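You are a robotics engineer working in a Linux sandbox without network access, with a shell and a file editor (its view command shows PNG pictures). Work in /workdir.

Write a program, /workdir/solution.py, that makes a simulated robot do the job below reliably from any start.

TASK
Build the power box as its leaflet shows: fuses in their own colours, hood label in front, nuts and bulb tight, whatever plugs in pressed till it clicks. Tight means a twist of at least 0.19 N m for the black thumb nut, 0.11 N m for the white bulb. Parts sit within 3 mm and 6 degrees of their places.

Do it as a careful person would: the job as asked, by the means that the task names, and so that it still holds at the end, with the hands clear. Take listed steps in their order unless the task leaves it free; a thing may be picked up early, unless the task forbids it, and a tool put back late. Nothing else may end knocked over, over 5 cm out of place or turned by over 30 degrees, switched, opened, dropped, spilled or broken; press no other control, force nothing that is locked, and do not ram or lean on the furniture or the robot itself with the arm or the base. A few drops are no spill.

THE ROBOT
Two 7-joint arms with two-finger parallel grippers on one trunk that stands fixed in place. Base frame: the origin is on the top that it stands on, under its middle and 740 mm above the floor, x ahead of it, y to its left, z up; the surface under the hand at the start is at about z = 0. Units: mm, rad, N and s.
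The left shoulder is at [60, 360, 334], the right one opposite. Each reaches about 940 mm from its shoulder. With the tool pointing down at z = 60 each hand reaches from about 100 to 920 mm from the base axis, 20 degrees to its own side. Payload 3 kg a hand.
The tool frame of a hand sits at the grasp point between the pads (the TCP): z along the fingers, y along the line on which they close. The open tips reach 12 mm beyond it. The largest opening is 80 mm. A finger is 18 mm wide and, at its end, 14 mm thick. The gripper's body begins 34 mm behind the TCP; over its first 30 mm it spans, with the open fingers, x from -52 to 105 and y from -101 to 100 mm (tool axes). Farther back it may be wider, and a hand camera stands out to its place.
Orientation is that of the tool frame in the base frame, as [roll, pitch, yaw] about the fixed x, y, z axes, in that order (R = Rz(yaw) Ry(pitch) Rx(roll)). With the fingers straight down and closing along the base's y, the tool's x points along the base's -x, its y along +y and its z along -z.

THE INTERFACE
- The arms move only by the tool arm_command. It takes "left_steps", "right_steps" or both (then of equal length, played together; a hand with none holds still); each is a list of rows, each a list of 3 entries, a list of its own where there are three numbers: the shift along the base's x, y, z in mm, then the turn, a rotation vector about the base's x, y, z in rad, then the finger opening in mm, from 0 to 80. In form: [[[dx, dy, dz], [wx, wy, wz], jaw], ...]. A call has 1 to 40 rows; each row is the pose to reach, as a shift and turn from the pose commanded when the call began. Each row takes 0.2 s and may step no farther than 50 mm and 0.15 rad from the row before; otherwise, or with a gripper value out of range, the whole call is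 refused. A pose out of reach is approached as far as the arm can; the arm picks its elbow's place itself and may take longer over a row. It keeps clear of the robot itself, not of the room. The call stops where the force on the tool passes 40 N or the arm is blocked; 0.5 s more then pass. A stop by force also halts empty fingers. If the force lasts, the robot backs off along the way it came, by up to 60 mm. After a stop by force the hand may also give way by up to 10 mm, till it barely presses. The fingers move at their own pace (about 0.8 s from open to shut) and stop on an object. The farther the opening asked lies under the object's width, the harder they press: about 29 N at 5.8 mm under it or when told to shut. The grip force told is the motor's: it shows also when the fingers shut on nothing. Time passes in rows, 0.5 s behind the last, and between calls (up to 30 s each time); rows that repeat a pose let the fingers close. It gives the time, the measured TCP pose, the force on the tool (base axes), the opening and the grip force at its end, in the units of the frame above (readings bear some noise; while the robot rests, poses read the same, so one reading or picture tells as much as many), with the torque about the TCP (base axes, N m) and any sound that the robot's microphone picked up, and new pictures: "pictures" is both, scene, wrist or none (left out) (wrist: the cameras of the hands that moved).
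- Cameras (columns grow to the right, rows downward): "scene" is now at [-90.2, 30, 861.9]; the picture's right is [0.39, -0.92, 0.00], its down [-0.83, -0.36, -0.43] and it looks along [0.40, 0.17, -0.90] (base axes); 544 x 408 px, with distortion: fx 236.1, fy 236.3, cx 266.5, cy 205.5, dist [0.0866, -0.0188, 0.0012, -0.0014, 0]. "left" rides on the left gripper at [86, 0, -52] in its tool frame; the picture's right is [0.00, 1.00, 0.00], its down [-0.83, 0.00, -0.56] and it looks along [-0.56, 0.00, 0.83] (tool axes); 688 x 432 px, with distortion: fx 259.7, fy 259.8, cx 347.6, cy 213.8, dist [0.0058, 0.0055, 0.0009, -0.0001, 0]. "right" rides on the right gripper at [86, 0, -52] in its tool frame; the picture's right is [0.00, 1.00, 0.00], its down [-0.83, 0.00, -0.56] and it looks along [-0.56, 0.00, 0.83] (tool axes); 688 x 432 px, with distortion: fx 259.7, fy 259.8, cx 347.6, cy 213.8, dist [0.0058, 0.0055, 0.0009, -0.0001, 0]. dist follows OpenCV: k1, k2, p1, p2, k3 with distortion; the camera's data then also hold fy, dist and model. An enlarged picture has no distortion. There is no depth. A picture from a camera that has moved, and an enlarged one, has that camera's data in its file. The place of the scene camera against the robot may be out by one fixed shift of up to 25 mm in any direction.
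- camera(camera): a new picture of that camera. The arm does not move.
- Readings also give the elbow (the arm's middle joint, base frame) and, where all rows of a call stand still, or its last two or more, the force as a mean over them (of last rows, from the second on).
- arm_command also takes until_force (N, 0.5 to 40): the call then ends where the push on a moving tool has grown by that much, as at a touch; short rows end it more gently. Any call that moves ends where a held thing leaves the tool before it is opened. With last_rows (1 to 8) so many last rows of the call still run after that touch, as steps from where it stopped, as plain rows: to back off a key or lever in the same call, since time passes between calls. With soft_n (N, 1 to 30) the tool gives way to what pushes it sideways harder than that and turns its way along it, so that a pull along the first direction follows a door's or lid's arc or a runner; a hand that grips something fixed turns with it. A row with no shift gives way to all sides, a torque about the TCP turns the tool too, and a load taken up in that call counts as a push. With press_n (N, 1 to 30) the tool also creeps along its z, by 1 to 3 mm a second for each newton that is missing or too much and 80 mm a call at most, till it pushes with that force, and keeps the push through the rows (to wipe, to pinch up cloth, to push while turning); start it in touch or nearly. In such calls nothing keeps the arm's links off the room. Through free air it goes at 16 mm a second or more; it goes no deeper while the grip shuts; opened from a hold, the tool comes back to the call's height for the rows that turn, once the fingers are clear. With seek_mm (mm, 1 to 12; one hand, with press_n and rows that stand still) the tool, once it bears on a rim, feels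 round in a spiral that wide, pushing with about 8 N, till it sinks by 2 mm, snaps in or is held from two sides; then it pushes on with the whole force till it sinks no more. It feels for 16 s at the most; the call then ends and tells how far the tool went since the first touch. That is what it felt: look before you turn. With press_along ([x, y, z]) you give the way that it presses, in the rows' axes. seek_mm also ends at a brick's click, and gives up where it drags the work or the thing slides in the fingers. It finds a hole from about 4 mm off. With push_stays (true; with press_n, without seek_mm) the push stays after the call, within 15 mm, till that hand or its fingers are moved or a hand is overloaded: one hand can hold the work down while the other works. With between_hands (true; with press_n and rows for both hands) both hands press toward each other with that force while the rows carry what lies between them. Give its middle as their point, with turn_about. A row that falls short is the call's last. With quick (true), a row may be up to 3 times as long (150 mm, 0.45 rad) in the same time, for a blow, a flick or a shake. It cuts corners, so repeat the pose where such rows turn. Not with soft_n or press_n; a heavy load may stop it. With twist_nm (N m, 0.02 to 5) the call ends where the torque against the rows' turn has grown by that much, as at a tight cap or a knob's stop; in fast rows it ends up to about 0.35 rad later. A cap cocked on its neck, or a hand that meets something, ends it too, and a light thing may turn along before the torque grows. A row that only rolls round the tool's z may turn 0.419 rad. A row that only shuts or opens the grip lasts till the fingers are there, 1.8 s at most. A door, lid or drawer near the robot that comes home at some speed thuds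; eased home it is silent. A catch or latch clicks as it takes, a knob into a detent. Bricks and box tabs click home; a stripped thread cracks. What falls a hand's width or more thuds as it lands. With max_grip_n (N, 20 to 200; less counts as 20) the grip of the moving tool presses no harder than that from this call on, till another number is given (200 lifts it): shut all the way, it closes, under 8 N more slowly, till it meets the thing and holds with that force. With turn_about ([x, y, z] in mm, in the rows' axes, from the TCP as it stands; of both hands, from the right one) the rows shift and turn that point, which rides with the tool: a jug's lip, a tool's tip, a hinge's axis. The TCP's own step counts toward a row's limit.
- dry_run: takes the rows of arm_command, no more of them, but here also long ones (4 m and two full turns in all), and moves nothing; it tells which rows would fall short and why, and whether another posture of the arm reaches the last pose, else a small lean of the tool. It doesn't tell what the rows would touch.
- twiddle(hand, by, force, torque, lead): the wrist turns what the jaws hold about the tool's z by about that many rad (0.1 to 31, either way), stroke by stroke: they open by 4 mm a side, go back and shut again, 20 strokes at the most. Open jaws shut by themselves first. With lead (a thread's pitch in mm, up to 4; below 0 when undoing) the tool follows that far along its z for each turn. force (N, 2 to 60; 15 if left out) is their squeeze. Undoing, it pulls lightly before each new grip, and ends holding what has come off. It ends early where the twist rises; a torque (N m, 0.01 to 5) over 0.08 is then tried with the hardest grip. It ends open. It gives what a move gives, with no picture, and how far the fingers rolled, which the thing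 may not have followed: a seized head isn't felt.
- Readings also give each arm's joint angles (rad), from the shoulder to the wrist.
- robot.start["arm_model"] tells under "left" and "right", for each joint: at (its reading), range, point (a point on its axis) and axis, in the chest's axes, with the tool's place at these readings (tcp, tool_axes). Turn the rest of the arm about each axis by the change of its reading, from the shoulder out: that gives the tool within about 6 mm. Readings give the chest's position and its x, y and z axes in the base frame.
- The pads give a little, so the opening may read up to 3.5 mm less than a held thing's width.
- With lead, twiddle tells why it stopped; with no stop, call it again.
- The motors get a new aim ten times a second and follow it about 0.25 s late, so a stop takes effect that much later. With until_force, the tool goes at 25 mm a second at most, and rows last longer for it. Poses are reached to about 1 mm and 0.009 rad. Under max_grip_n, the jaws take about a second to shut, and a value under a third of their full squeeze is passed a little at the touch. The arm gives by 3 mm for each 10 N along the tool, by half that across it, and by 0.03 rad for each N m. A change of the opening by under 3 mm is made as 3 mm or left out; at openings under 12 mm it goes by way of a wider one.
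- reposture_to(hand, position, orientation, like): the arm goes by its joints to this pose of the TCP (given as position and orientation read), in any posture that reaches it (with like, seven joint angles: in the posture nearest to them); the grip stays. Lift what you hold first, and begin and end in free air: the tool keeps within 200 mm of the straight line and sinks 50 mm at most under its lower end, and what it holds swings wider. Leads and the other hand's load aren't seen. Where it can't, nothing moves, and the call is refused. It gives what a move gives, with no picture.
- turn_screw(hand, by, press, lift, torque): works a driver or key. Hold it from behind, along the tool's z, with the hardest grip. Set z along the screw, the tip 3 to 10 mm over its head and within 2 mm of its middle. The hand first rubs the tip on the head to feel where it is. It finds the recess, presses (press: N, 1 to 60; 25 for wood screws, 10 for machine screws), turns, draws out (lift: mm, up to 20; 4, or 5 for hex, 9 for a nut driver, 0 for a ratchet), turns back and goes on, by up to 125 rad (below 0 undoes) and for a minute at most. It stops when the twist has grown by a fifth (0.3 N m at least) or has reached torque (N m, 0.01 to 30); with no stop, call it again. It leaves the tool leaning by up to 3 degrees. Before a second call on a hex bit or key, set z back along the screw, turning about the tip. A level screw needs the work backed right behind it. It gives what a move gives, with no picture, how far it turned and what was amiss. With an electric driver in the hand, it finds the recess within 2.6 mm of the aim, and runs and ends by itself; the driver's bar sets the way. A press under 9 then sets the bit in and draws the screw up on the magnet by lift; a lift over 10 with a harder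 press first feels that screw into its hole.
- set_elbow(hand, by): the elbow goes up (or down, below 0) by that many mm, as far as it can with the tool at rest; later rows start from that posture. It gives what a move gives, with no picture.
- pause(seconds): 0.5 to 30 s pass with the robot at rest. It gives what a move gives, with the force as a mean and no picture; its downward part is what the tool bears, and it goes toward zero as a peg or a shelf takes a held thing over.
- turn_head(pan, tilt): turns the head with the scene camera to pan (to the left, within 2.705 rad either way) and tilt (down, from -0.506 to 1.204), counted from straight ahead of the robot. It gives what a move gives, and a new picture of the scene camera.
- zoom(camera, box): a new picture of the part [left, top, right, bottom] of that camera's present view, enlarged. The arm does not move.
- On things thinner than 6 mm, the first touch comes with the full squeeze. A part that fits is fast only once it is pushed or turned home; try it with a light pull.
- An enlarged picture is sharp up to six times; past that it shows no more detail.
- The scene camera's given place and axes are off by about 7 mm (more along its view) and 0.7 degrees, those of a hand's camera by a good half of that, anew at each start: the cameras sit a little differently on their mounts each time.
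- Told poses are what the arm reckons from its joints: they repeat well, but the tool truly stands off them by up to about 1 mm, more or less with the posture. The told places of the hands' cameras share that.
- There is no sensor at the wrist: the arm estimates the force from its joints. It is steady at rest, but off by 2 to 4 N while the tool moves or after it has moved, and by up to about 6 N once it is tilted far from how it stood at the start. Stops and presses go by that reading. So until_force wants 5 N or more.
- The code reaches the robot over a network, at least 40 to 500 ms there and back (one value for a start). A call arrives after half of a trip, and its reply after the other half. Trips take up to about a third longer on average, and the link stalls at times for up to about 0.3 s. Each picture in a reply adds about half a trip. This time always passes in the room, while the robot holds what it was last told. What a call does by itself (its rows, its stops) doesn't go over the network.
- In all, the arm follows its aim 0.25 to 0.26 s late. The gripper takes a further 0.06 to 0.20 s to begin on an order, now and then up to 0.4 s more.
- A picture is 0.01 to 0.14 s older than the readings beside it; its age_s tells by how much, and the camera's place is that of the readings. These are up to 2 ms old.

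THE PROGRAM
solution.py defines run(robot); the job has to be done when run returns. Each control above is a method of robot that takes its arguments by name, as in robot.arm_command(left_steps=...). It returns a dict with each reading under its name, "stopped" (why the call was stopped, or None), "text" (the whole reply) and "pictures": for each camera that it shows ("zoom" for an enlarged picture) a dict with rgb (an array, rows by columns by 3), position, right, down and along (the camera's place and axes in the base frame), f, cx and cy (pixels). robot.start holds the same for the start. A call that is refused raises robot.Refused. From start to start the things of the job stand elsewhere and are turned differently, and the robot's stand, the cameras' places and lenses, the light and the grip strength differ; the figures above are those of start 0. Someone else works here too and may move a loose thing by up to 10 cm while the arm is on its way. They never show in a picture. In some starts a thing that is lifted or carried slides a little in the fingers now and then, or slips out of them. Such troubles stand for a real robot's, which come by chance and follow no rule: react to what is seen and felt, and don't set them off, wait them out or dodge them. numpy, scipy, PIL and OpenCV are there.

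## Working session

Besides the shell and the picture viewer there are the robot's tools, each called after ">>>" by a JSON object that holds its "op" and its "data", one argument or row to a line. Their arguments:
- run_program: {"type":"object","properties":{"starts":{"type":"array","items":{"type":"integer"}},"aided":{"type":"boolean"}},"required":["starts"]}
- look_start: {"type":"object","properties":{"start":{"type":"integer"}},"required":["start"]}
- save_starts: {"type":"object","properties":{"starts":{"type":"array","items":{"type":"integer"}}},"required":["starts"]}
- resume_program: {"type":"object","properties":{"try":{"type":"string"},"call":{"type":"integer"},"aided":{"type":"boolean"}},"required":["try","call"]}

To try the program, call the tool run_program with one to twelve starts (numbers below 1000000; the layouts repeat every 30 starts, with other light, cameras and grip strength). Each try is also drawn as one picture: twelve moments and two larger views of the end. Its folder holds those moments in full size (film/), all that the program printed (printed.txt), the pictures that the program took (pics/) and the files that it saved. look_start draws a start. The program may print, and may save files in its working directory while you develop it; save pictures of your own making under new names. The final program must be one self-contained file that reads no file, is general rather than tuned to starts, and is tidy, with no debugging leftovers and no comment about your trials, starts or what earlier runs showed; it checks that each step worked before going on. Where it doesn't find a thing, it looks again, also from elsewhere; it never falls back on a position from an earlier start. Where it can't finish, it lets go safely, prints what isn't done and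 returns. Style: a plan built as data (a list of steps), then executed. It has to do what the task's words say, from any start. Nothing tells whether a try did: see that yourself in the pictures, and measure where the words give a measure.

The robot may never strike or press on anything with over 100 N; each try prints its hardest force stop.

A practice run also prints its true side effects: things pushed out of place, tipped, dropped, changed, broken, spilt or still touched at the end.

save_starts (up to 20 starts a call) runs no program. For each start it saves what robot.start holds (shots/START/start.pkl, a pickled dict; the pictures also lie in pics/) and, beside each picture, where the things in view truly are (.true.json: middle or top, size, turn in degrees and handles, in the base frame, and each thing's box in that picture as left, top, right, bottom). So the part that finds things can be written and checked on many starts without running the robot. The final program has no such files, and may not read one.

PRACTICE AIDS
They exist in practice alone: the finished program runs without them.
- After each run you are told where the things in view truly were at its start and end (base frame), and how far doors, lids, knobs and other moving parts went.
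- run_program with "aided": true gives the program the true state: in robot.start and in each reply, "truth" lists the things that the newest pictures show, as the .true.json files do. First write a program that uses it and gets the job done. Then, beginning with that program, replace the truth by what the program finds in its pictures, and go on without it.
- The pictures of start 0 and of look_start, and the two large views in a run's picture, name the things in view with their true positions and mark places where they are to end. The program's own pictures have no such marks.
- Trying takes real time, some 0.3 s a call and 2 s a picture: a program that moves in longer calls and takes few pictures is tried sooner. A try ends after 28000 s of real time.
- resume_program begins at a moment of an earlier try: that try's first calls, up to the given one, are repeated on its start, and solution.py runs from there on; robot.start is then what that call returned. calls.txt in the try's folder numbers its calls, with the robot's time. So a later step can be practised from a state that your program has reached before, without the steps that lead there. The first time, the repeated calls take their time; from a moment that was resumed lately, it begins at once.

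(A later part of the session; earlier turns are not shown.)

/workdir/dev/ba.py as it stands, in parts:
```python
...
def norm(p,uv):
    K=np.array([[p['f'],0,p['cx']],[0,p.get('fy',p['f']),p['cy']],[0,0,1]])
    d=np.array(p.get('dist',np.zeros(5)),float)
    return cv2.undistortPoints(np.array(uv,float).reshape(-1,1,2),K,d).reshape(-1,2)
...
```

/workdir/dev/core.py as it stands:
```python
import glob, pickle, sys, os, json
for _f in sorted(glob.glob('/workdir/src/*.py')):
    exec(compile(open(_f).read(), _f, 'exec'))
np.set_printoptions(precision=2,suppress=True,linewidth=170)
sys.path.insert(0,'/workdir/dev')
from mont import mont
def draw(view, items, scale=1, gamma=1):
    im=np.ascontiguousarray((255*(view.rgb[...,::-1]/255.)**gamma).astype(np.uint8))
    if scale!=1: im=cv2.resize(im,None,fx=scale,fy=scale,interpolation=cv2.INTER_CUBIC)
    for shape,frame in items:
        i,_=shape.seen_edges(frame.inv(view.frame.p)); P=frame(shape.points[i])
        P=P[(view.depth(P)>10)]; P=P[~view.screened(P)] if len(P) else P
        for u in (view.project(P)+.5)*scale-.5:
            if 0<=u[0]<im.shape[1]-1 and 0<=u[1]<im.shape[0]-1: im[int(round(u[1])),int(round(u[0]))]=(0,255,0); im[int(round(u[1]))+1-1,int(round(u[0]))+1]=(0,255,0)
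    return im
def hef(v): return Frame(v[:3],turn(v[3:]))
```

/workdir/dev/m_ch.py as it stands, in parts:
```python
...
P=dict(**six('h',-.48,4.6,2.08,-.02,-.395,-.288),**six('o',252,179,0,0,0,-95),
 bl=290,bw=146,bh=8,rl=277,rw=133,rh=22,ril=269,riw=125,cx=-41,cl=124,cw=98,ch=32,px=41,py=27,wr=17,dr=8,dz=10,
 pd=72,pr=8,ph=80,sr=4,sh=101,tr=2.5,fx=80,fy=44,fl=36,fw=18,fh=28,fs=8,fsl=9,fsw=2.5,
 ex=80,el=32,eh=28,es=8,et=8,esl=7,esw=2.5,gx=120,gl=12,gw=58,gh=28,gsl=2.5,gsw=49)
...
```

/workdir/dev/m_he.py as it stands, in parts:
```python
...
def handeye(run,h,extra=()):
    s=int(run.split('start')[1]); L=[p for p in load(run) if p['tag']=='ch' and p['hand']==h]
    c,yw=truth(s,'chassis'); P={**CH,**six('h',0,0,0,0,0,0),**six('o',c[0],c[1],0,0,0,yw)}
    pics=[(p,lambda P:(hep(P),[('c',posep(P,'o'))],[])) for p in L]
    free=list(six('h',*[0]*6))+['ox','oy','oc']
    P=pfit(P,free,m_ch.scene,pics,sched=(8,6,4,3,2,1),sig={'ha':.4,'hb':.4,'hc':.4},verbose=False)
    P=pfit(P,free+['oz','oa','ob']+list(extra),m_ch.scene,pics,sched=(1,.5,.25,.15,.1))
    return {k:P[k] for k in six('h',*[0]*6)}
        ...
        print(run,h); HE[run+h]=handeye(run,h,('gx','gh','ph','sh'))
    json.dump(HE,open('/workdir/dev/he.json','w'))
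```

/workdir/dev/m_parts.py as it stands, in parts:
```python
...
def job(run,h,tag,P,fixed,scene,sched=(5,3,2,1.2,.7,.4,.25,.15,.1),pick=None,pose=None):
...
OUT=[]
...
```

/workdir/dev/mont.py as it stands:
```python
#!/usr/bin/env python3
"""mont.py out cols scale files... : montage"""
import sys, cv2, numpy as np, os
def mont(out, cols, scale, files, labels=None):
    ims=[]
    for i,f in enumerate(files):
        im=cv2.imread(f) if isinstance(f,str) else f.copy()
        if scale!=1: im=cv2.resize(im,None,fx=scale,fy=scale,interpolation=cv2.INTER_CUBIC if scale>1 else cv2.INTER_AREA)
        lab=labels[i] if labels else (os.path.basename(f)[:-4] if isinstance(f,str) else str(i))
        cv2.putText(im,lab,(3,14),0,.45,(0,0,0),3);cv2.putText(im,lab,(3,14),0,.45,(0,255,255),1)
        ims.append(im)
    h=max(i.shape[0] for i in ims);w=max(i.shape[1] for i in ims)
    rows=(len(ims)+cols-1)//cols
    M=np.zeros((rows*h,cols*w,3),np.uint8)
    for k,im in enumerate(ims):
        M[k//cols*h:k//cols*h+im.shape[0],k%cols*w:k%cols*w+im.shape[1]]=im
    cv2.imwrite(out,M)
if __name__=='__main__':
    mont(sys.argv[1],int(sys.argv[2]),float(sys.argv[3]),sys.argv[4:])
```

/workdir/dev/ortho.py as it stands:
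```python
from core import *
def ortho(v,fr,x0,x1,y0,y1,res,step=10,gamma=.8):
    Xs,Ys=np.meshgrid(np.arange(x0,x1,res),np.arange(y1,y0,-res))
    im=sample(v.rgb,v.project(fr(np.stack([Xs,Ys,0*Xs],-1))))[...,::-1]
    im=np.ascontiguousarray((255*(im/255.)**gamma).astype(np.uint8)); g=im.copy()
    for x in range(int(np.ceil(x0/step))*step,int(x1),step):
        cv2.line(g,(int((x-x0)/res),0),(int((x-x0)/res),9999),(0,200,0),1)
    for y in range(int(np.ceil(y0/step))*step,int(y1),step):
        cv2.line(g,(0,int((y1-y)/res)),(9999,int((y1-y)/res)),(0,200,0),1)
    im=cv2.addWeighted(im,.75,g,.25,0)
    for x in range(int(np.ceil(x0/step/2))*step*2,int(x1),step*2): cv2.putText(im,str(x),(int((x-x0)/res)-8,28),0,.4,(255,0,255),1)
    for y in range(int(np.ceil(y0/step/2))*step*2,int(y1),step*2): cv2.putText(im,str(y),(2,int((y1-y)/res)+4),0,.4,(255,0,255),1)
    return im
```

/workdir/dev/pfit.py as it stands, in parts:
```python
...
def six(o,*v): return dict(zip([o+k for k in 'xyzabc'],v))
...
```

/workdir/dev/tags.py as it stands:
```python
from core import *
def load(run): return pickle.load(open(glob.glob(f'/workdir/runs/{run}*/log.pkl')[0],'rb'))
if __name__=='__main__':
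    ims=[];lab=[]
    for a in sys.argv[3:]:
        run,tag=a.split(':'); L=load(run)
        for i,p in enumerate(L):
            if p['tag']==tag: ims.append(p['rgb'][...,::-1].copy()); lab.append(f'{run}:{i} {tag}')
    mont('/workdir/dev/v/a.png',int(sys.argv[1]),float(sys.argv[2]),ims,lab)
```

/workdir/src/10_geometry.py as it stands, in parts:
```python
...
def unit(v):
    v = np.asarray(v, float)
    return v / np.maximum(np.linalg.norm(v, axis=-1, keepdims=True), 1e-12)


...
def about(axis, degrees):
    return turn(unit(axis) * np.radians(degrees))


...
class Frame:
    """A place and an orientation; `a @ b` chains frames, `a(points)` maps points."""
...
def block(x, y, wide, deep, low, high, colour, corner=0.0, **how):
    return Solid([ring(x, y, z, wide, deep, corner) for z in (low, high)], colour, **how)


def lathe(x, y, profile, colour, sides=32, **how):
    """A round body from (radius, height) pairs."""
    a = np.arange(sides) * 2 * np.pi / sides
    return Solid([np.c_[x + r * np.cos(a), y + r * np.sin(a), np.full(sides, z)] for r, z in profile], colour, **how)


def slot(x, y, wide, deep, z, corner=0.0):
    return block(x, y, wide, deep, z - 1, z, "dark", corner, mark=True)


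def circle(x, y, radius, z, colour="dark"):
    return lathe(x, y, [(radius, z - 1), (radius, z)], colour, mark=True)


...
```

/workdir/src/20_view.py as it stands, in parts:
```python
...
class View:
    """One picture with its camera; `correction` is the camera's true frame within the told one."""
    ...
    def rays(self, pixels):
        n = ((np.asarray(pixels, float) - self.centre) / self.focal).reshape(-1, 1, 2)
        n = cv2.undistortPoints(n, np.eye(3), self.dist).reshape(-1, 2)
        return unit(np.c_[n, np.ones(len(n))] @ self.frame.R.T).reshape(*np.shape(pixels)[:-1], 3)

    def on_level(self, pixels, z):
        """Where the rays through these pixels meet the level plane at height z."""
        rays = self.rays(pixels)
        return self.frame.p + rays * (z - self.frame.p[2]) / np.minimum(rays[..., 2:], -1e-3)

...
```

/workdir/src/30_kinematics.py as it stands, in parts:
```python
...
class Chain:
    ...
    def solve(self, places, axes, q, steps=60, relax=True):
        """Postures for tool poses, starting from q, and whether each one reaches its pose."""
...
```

View /workdir/dev/v/a.png

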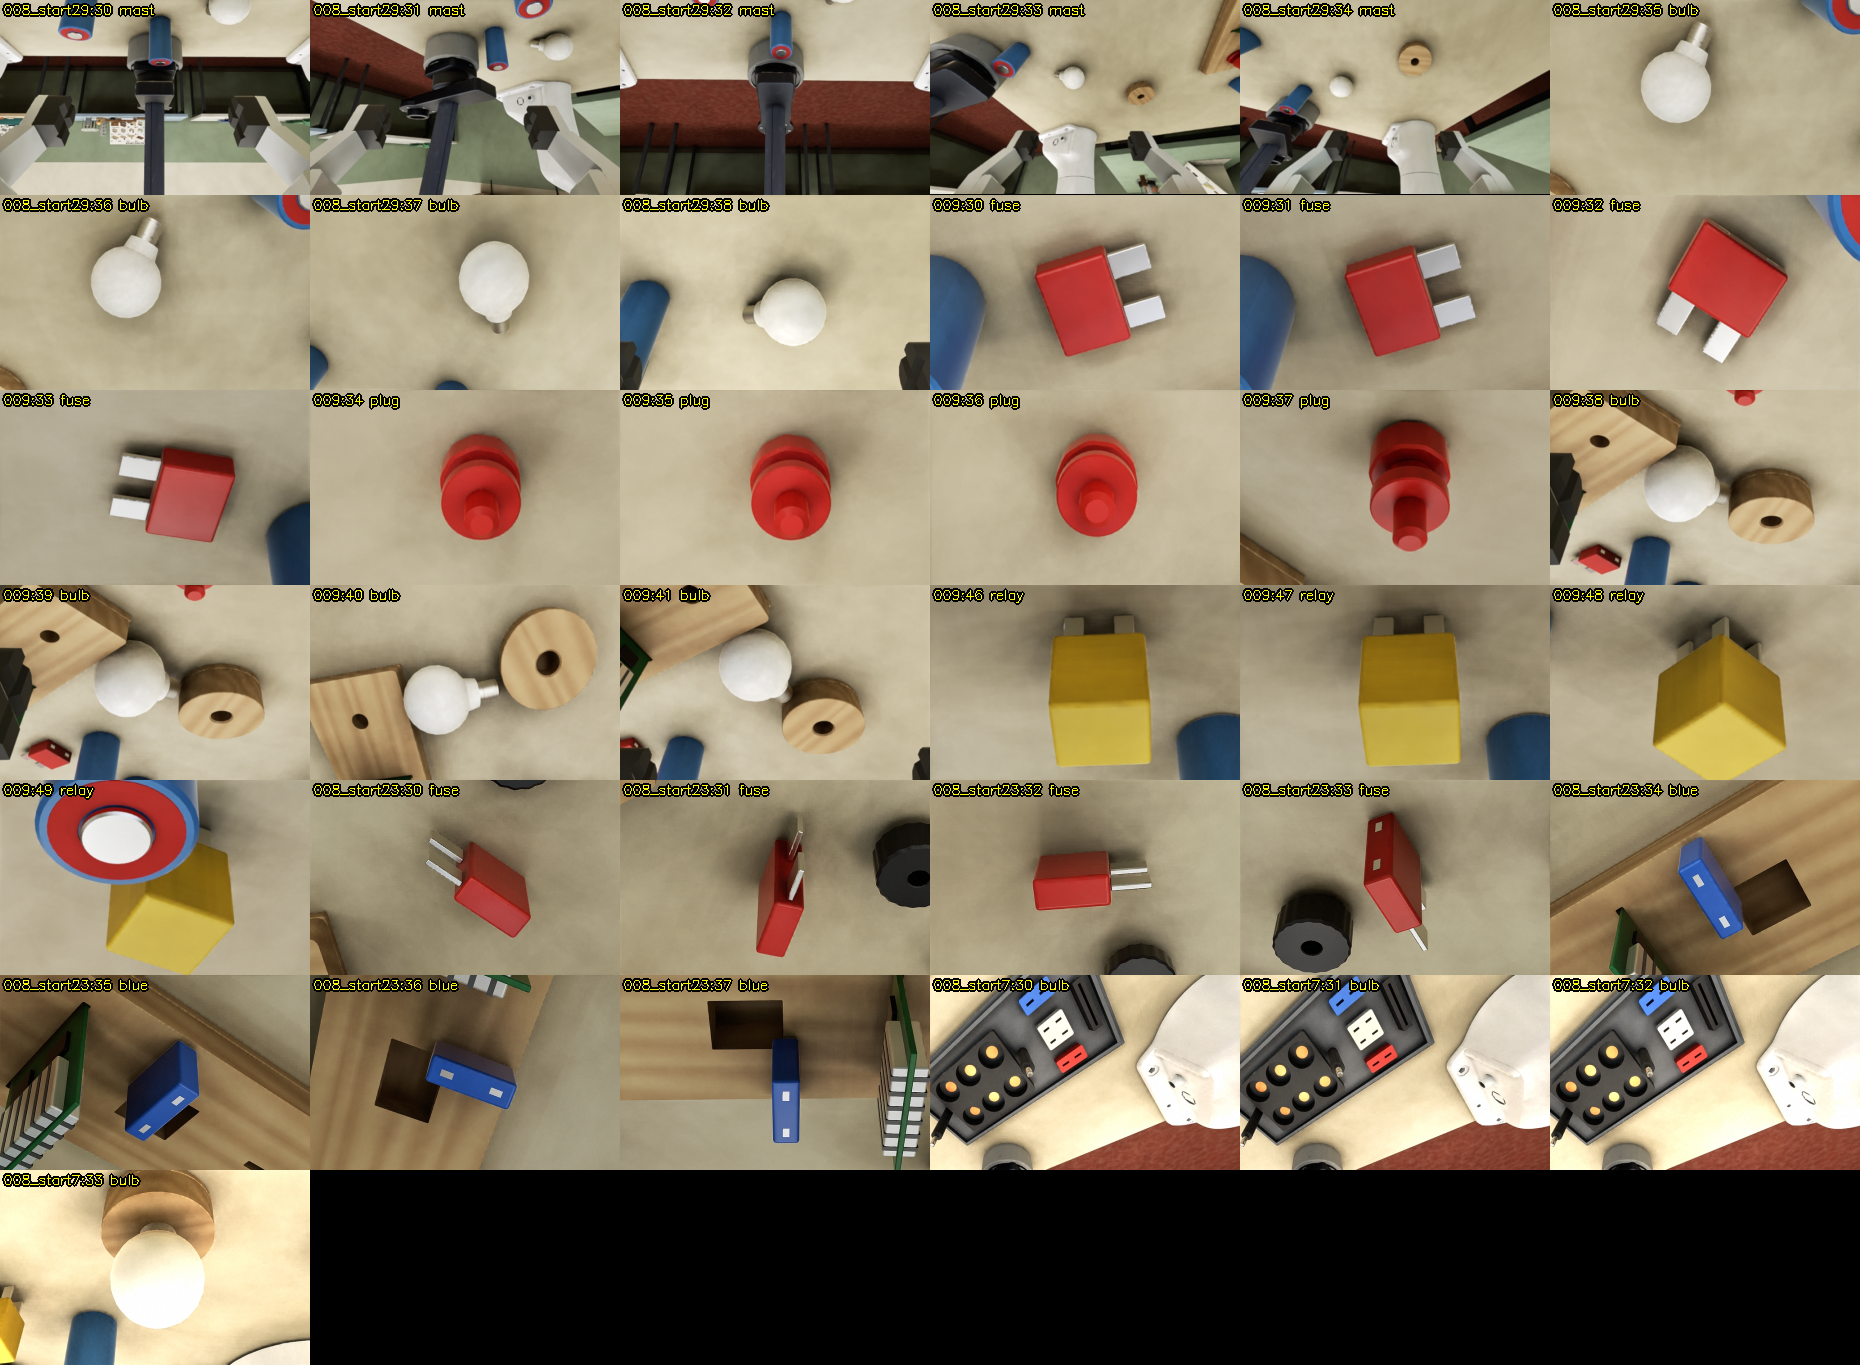

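```bash
cd /workdir/dev; rm -f v/a.png; cat > t.py <<'EOF'
import m_he, json
HE=json.load(open('he.json'))
for run in ('008_start7','008_start23','008_start29','009_start21'):
    for h in('left','right'): HE[run+h]=m_he.handeye(run,h)
json.dump(HE,open('he.json','w'))
EOF
python3 t.py | grep hx; cat > t2.py <<'EOF'
from m_parts import *
import m_parts
def rbx(w,d,lo,hi,r,c): return block(0,0,w,d,lo,hi,c,r)
F=dict(w=29,d=9,bl=12,h=34,bx=8.5,bw=8,bt=1.5,mx=8.5,mw=4,md=2.4)
job('009_start21','right','fuse',dict(**six('o',333,-200,4.5,90,0,-12),**F),('oa','ob','mx','mw','md'),fuse,pose=lambda P:Frame([P['ox'],P['oy'],P['oz']],about(Z,P['oc'])@about(X,float(sys.argv[1])))@Frame((0,0,-17)))
job('008_start23','right','fuse',dict(**six('o',447,53,14.5,90,0,42),**F),('oa','ob'),fuse,pose=lambda P:Frame([P['ox'],P['oy'],P['oz']],about(Z,P['oc']+float(sys.argv[2]))@about(Y,90))@Frame((0,0,-17)))
R=dict(w=28,bl=12,h=39,bx=8,by=8,bw=6.3,bt=1.2)
job('006_start4','right','relay',dict(**six('o',543,22,14,0,0,47),**R),('oa','ob'),relay,pose=lambda P:Frame([P['ox'],P['oy'],P['oz']],about(Z,P['oc']+float(sys.argv[3]))@about(Y,90))@Frame((0,0,-19.5)))
G=dict(r0=3.5,r1=5,z0=2,z1=14,r2=12,z2=20,r3=7,z3=27,r4=13,z4=40,r5=11,h=42)
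job('009_start21','right','plug',dict(**six('o',407,-457,42,180,0,0),**G),('oa','ob','oc','oz'),plug)
job('006_start1','right','plug',dict(**six('o',449,-595,12,0,86,-7),**G),('oa','h'),plug,pose=lambda P:Frame([P['ox'],P['oy'],P['oz']],about(Z,P['oc']-90)@about(Y,P['ob']))@Frame((0,0,-21)))
job('009_start21','right','nut',dict(**six('o',481,-10,0,0,0,0),r=12.3,h=15,hr=3.3),('oa','ob','oc'),nut)
rack=lambda p:[block(0,0,p.l,p.w,0,p.h,'w',4),slot(p.x1,0,p.sl,p.sw,p.h),slot(p.x3,0,p.ql,p.qw,p.h),circle(p.x5,0,p.hr,p.h)]
job('009_start21','right','rack',dict(**six('o',432,-246,0,0,0,-92),l=280,w=70,h=20,x1=-110,sl=26,sw=3,x3=10,ql=24,qw=18,x5=110,hr=5.5),('oa','ob','oz'),rack)
def globe(r,z): return lathe(0,0,[(r*np.cos(a),z+r*np.sin(a)) for a in np.radians(np.linspace(-60,85,16))],'w')
bulb=lambda p:[lathe(0,0,[(p.r0,0),(p.r0,p.z0)],'s'),lathe(0,0,[(p.r1,p.z0),(p.r2,p.z1)],'w'),globe(p.r,p.zc)]
job('008_start29','right','bulb',dict(**six('o',153,-81,18,0,float(sys.argv[5]),36+float(sys.argv[4])),r0=6,z0=14,r1=9,r2=11,z1=26,r=22.5,zc=43.5),('oa','z1'),bulb,sched=(8,6,4,3,2,1,.5,.25,.15),pose=lambda P:Frame([P['ox'],P['oy'],P['oz']],about(Z,P['oc'])@about(Y,P['ob']))@Frame((0,0,-33)))
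mont('/workdir/dev/v/a.png',4,.6,OUT)
EOF
python3 t2.py 90 90 -90 90 68
```

```text
hx=-0.07, hy=2.84, hz=4.09, ha=-0.25, hb=0.27, hc=-0.36, ox=170.75, oy=-103.16, oc=-84.76, oz=1.02, oa=0.06, ob=0.03
hx=1.55, hy=6.26, hz=4.76, ha=-0.19, hb=-0.36, hc=0.13, ox=171.20, oy=-100.43, oc=-85.62, oz=5.75, oa=0.17, ob=0.33
hx=-2.55, hy=-1.50, hz=-6.84, ha=0.19, hb=0.37, hc=0.03, ox=291.02, oy=148.31, oc=-93.71, oz=-0.05, oa=0.00, ob=0.07
hx=0.45, hy=-2.35, hz=4.94, ha=0.02, hb=-0.07, hc=0.06, ox=291.05, oy=149.22, oc=-94.04, oz=1.30, oa=-0.05, ob=0.16
hx=-3.94, hy=2.48, hz=8.02, ha=0.06, hb=0.55, hc=-0.21, ox=309.44, oy=242.47, oc=-90.21, oz=-0.67, oa=0.06, ob=-0.00
hx=1.39, hy=1.18, hz=-1.46, ha=-0.03, hb=0.55, hc=-0.50, ox=308.57, oy=241.58, oc=-90.19, oz=-0.33, oa=-0.00, ob=-0.08
hx=-3.02, hy=0.97, hz=4.80, ha=0.39, hb=-0.13, hc=0.17, ox=217.89, oy=111.48, oc=176.01, oz=-0.36, oa=-0.07, ob=-0.02
hx=-1.02, hy=-1.65, hz=1.16, ha=0.22, hb=-0.18, hc=0.24, ox=217.41, oy=111.96, oc=176.06, oz=1.94, oa=-0.03, ob=-0.10
009_start21 fuse 3
rms px 0.52 support 0.52
ox=332.79, oy=-199.34, oz=6.37, oc=-12.16, w=29.03(±0.2), d=8.76(±0.3), bl=12.09, h=33.30, bx=8.50, bw=7.82, bt=1.48(±0.2)
008_start23 fuse 4
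rms px 0.60 support 0.16
ox=432.22, oy=55.25, oz=15.19(±0.2), oc=64.79(±0.5), w=27.75(±0.8), d=5.77(±0.2), bl=6.86, h=29.78(±0.2), bx=9.96(±0.2), bw=7.57(±0.5), bt=0.82, mx=8.49(±1.9), mw=3.99(±2.0), md=2.40(±2.0)
006_start4 relay 3
rms px 0.47 support 0.45
ox=542.53, oy=22.70, oz=14.71, oc=64.25, w=27.85, bl=12.35, h=37.75, bx=8.04, by=8.00, bw=6.18(±0.3), bt=1.52
009_start21 plug 3
rms px 0.58 support 0.38
ox=406.96, oy=-457.29, r0=5.04, r1=4.84, z0=0.61(±0.4), z1=12.78, r2=12.02, z2=17.90(±0.2), r3=5.30(±0.4), z3=25.60(±0.3), r4=12.84, z4=38.45(±0.5), r5=11.96, h=40.38(±0.3)
006_start1 plug 4
rms px 0.63 support 0.20
ox=450.22, oy=-593.90(±0.2), oz=14.91, ob=88.86(±0.3), oc=-11.38(±0.2), r0=1.36(±0.3), r1=5.98, z0=5.67(±0.3), z1=14.30(±0.2), r2=12.70, z2=19.92(±0.2), r3=6.70, z3=26.97(±0.2), r4=12.50, z4=41.09(±0.2), r5=11.05(±0.2)
009_start21 nut 4
rms px 0.59 support 0.34
ox=480.94, oy=-9.08, oz=5.09(±0.2), r=12.55, h=11.27(±0.2), hr=3.13
009_start21 rack 4
rms px 0.51 support 0.45
ox=431.85, oy=-244.87(±0.2), oc=-92.44, l=279.89(±0.4), w=70.27, h=21.31, x1=-108.74(±0.5), sl=25.75(±0.9), sw=2.72(±0.3), x3=11.50(±0.2), ql=24.49(±0.4), qw=20.17(±0.3), x5=111.52(±0.4), hr=5.13(±0.3)
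008_start29 bulb 3
rms px 0.31 support 0.65
ox=162.16, oy=-89.28(±0.5), oz=12.79(±1.2), ob=23.62(±1.1), oc=96.82(±1.3), r0=6.10(±0.8), z0=13.93(±1.8), r1=9.21(±1.2), r2=11.00(±2.0), r=22.53, zc=43.26(±1.3)
```

View /workdir/dev/v/a.png

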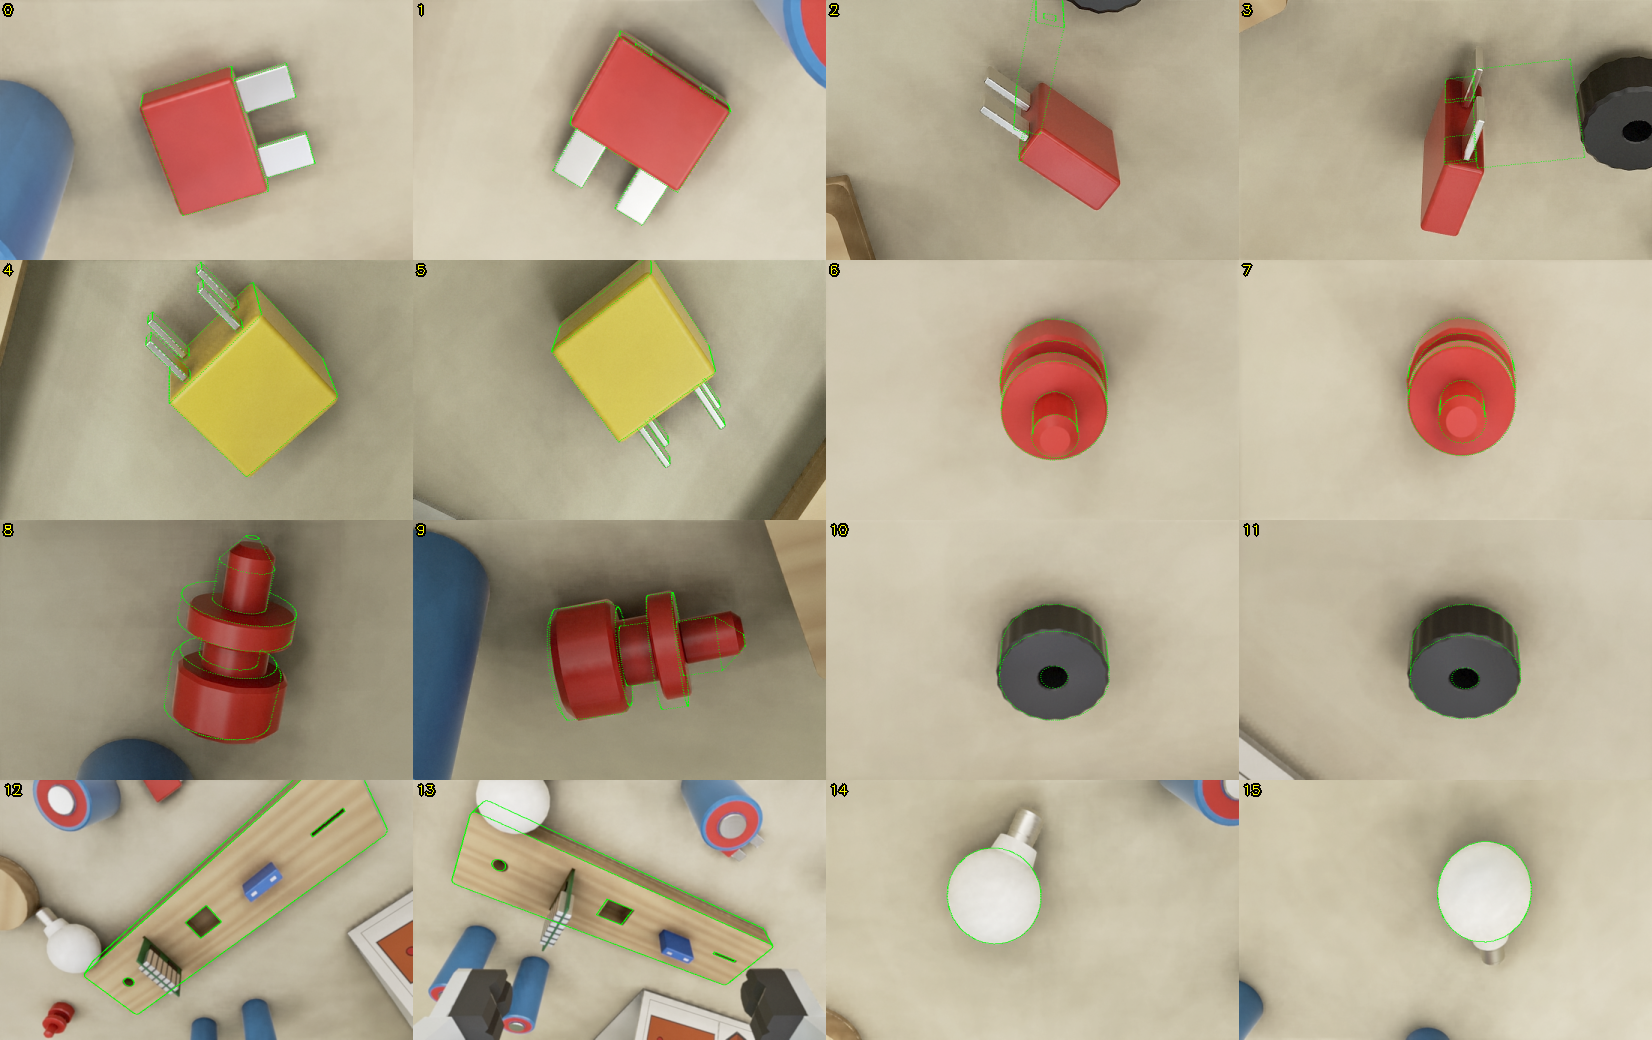

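```bash
cd /workdir/dev; rm -f v/a.png; cat > t.py <<'EOF'
from ortho import *; from tags import load; from pfit import hep
HE=json.load(open('he.json'))
def facing(v,c,axis):
    axis=unit(axis); n=unit(v.frame.p-c); s=unit(np.cross(axis,n)); return Frame(c,np.array([s,axis,np.cross(s,axis)]).T)
L=load('006_start1'); v=View(L[8],hep(HE['006_start1right']))
a=ortho(v,facing(v,np.array([449,-595,13.]),about(Z,-97)@about(Y,86)@Z),-22,22,-28,28,.1,2,.6)
L=load('009'); v=View(L[40],hep(HE['009_start21right'])); c=v.on_level(np.array([437-310,700-585])/.45,24); e=v.on_level(np.array([497-310,690-585])/.45,7); print(c,e,np.linalg.norm(c-e))
b=ortho(v,facing(v,c,c-e),-30,30,-52,32,.15,5,1.5)
f=[p for p in L if p['tag']=='jaw' and p['hand']=='left']
g=lambda p:np.ascontiguousarray((255*(p['rgb'][...,::-1]/255)**.7).astype(np.uint8))
top=np.hstack([a,b,np.zeros((560,1376-840,3),np.uint8)])
cv2.imwrite('v/a.png',np.vstack([top,np.hstack([g(f[2]),g(f[6])])]))
print([(p['w'],p['f'],p['cx'],p['cy']) for p in (f[2],f[6])])
EOF
python3 t.py
```

```text
[ 368.88 -359.62   24.  ] [ 327.71 -353.15    7.  ] 45.0055690763899
[(80.1, 784.8, -55.3, -152.4), (0.0, 785.4, 354.7, -182.1)]
```

View /workdir/dev/v/a.png

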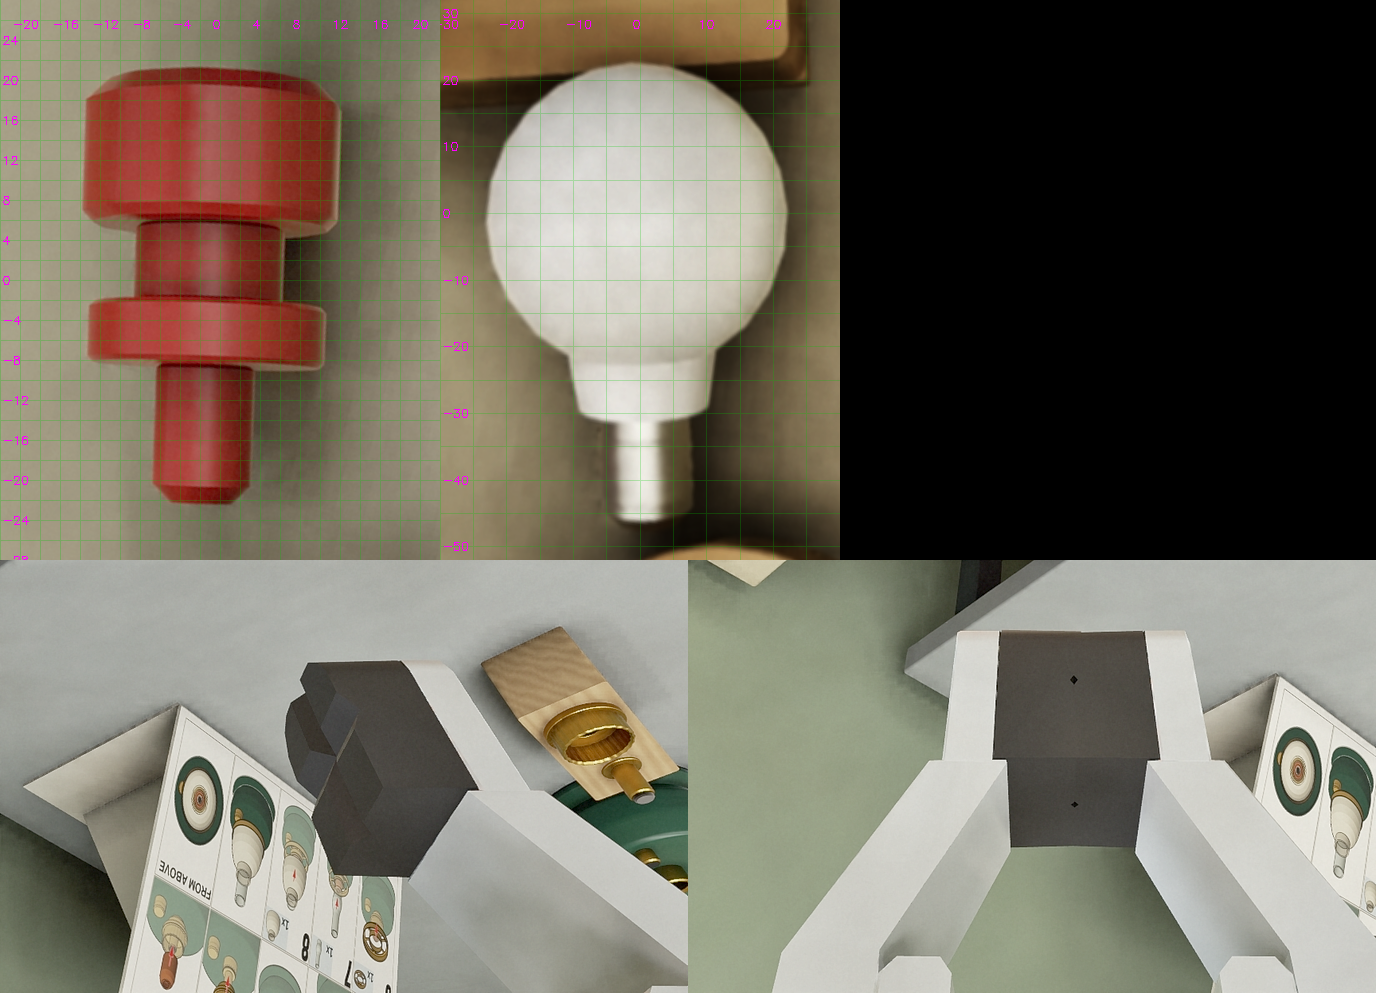

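```bash
cd /workdir/dev; rm -f v/a.png
cat > m_f.py <<'EOF'
from core import *
from tags import load; from pfit import hep
from scipy.optimize import least_squares
HE=json.load(open('/workdir/dev/he.json'))
class Lines:
    def __init__(s,corners,pairs,spacing=.5,like=None):
        s.corners=np.array(corners,float); pairs=np.array(pairs)
        span=s.corners[pairs[:,1]]-s.corners[pairs[:,0]]
        n=np.maximum(2,np.linalg.norm(span,axis=1)/spacing).astype(int); s.e=np.repeat(np.arange(len(pairs)),n)
        s.ends=pairs[s.e]; s.part=np.concatenate([np.linspace(.08,.92,k) for k in n])
        s.points=s.corners[s.ends[:,0]]+span[s.e]*s.part[:,None]; s.tangents=unit(span)[s.e]; s.weight=np.ones(len(s.e))
    def seen_edges(s,eye): return np.arange(len(s.points)),None
sets=[]
for run,h in [(k[:-4],'left') if k.endswith('left') else (k[:-5],'right') for k in HE if k not in('006_start1right','008_start7right')]:
    f=[p for p in load(run) if p['tag']=='jaw' and p['hand']==h and 'dist' not in p]
    if f: sets.append((run+h,f))
def toolview(p,he):
    v=View(p,he); T=Frame(p['tcp'],p['R']); v.told=T.inv@v.told; v.frame=v.told@he; return v
if __name__=='__main__':
    for k,f in sets: print(k,toolview(f[0],Frame()).told,[p['w'] for p in f])
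    f=dict(sets)['009_start21left']; he=hep(HE['009_start21left']); v0=toolview(f[3],he); v8=toolview(f[1],he)
    pts={'A':((1145,631),(402,661)),'B':((1160,760),(478,790)),'C':((1147,761),(468,791)),'D':((1136,847),(409,877)),'F':((1187,631),(444,661)),'G':((1211,761),(529,791)),'H':((1222,761),(545,791)),'K':((1232,956),(654,986))}
    for n,(a,b) in pts.items():
        A=0;B=0
        for v,u,dy in((v0,np.array(a)-(688,560),0),(v8,np.array(b)-(0,560),40)):
            d=v.rays(u.astype(float)); M=np.eye(3)-np.outer(d,d); A=A+M; B=B+M@(v.frame.p-dy*Y)
        print(n,np.linalg.solve(A,B))
    for n,u,x in (('I',(1287,940),10.4),('J',(1376,935),10.4),('L',(1284,956),10.4),('M',(1219,968),8),('E',(1074,847),-9)):
        d=v0.rays((np.array(u)-(688,560)).astype(float)); print(n,v0.frame.p+d*(x-v0.frame.p[0])/d[0])
EOF
python3 m_f.py
```

```text
006_start1left [ 86.3   0.1 -52. ] [ 90.1  -0.1 -34.3] [80.0, 80.0, 29.6, 0.0]
006_start2right [ 86.7  -0.4 -52.3] [ 90.1  -0.  -34.2] [79.9, 79.9, 30.2, 0.0]
006_start4right [ 86.7   0.2 -52.4] [ 89.9  -0.  -34.3] [79.9, 79.9, 29.9, 0.0]
007_start16right [ 87.    0.7 -52.5] [ 90.   -0.2 -34.2] [80.0, 80.0, 29.9, 0.0]
008_start7left [ 86.2  -0.2 -52.1] [ 90.   -0.1 -34.3] [79.9, 79.9, 29.5, 0.0]
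008_start23left [ 86.4  -0.3 -51.8] [ 90.1   0.1 -34.3] [79.9, 79.9, 29.6, 0.0]
008_start23right [ 86.4   0.8 -52.8] [ 90.    0.  -34.2] [79.9, 79.9, 30.3, 0.0]
008_start29left [ 86.6   0.2 -52.2] [ 90.   -0.  -34.2] [80.0, 80.0, 29.6, 0.0]
008_start29right [ 86.6  -0.7 -52.3] [ 90.    0.  -34.2] [80.0, 80.0, 29.9, 0.0]
009_start21left [ 85.8   0.2 -52.1] [ 90.    0.1 -34.2] [80.1, 80.1, 30.2, 0.0]
009_start21right [ 87.1  -0.4 -52.5] [ 90.    0.  -34.1] [80.1, 80.1, 29.9, 0.0]
A [9.12 8.55 9.1 ]
B [ 9.47  8.3  -6.28]
C [ 9.93  6.97 -6.63]
D [-7.15  7.   -6.38]
F [ 9.09 13.3   9.1 ]
G [ 9.35 13.23 -6.32]
H [10.21 14.09 -6.82]
K [ 11.38  11.62 -23.15]
I [ 10.4   16.41 -21.67]
J [ 10.4   23.61 -21.34]
L [ 10.4   15.9  -22.76]
M [  8.    11.1  -22.71]
E [-9.    0.35 -5.44]
```

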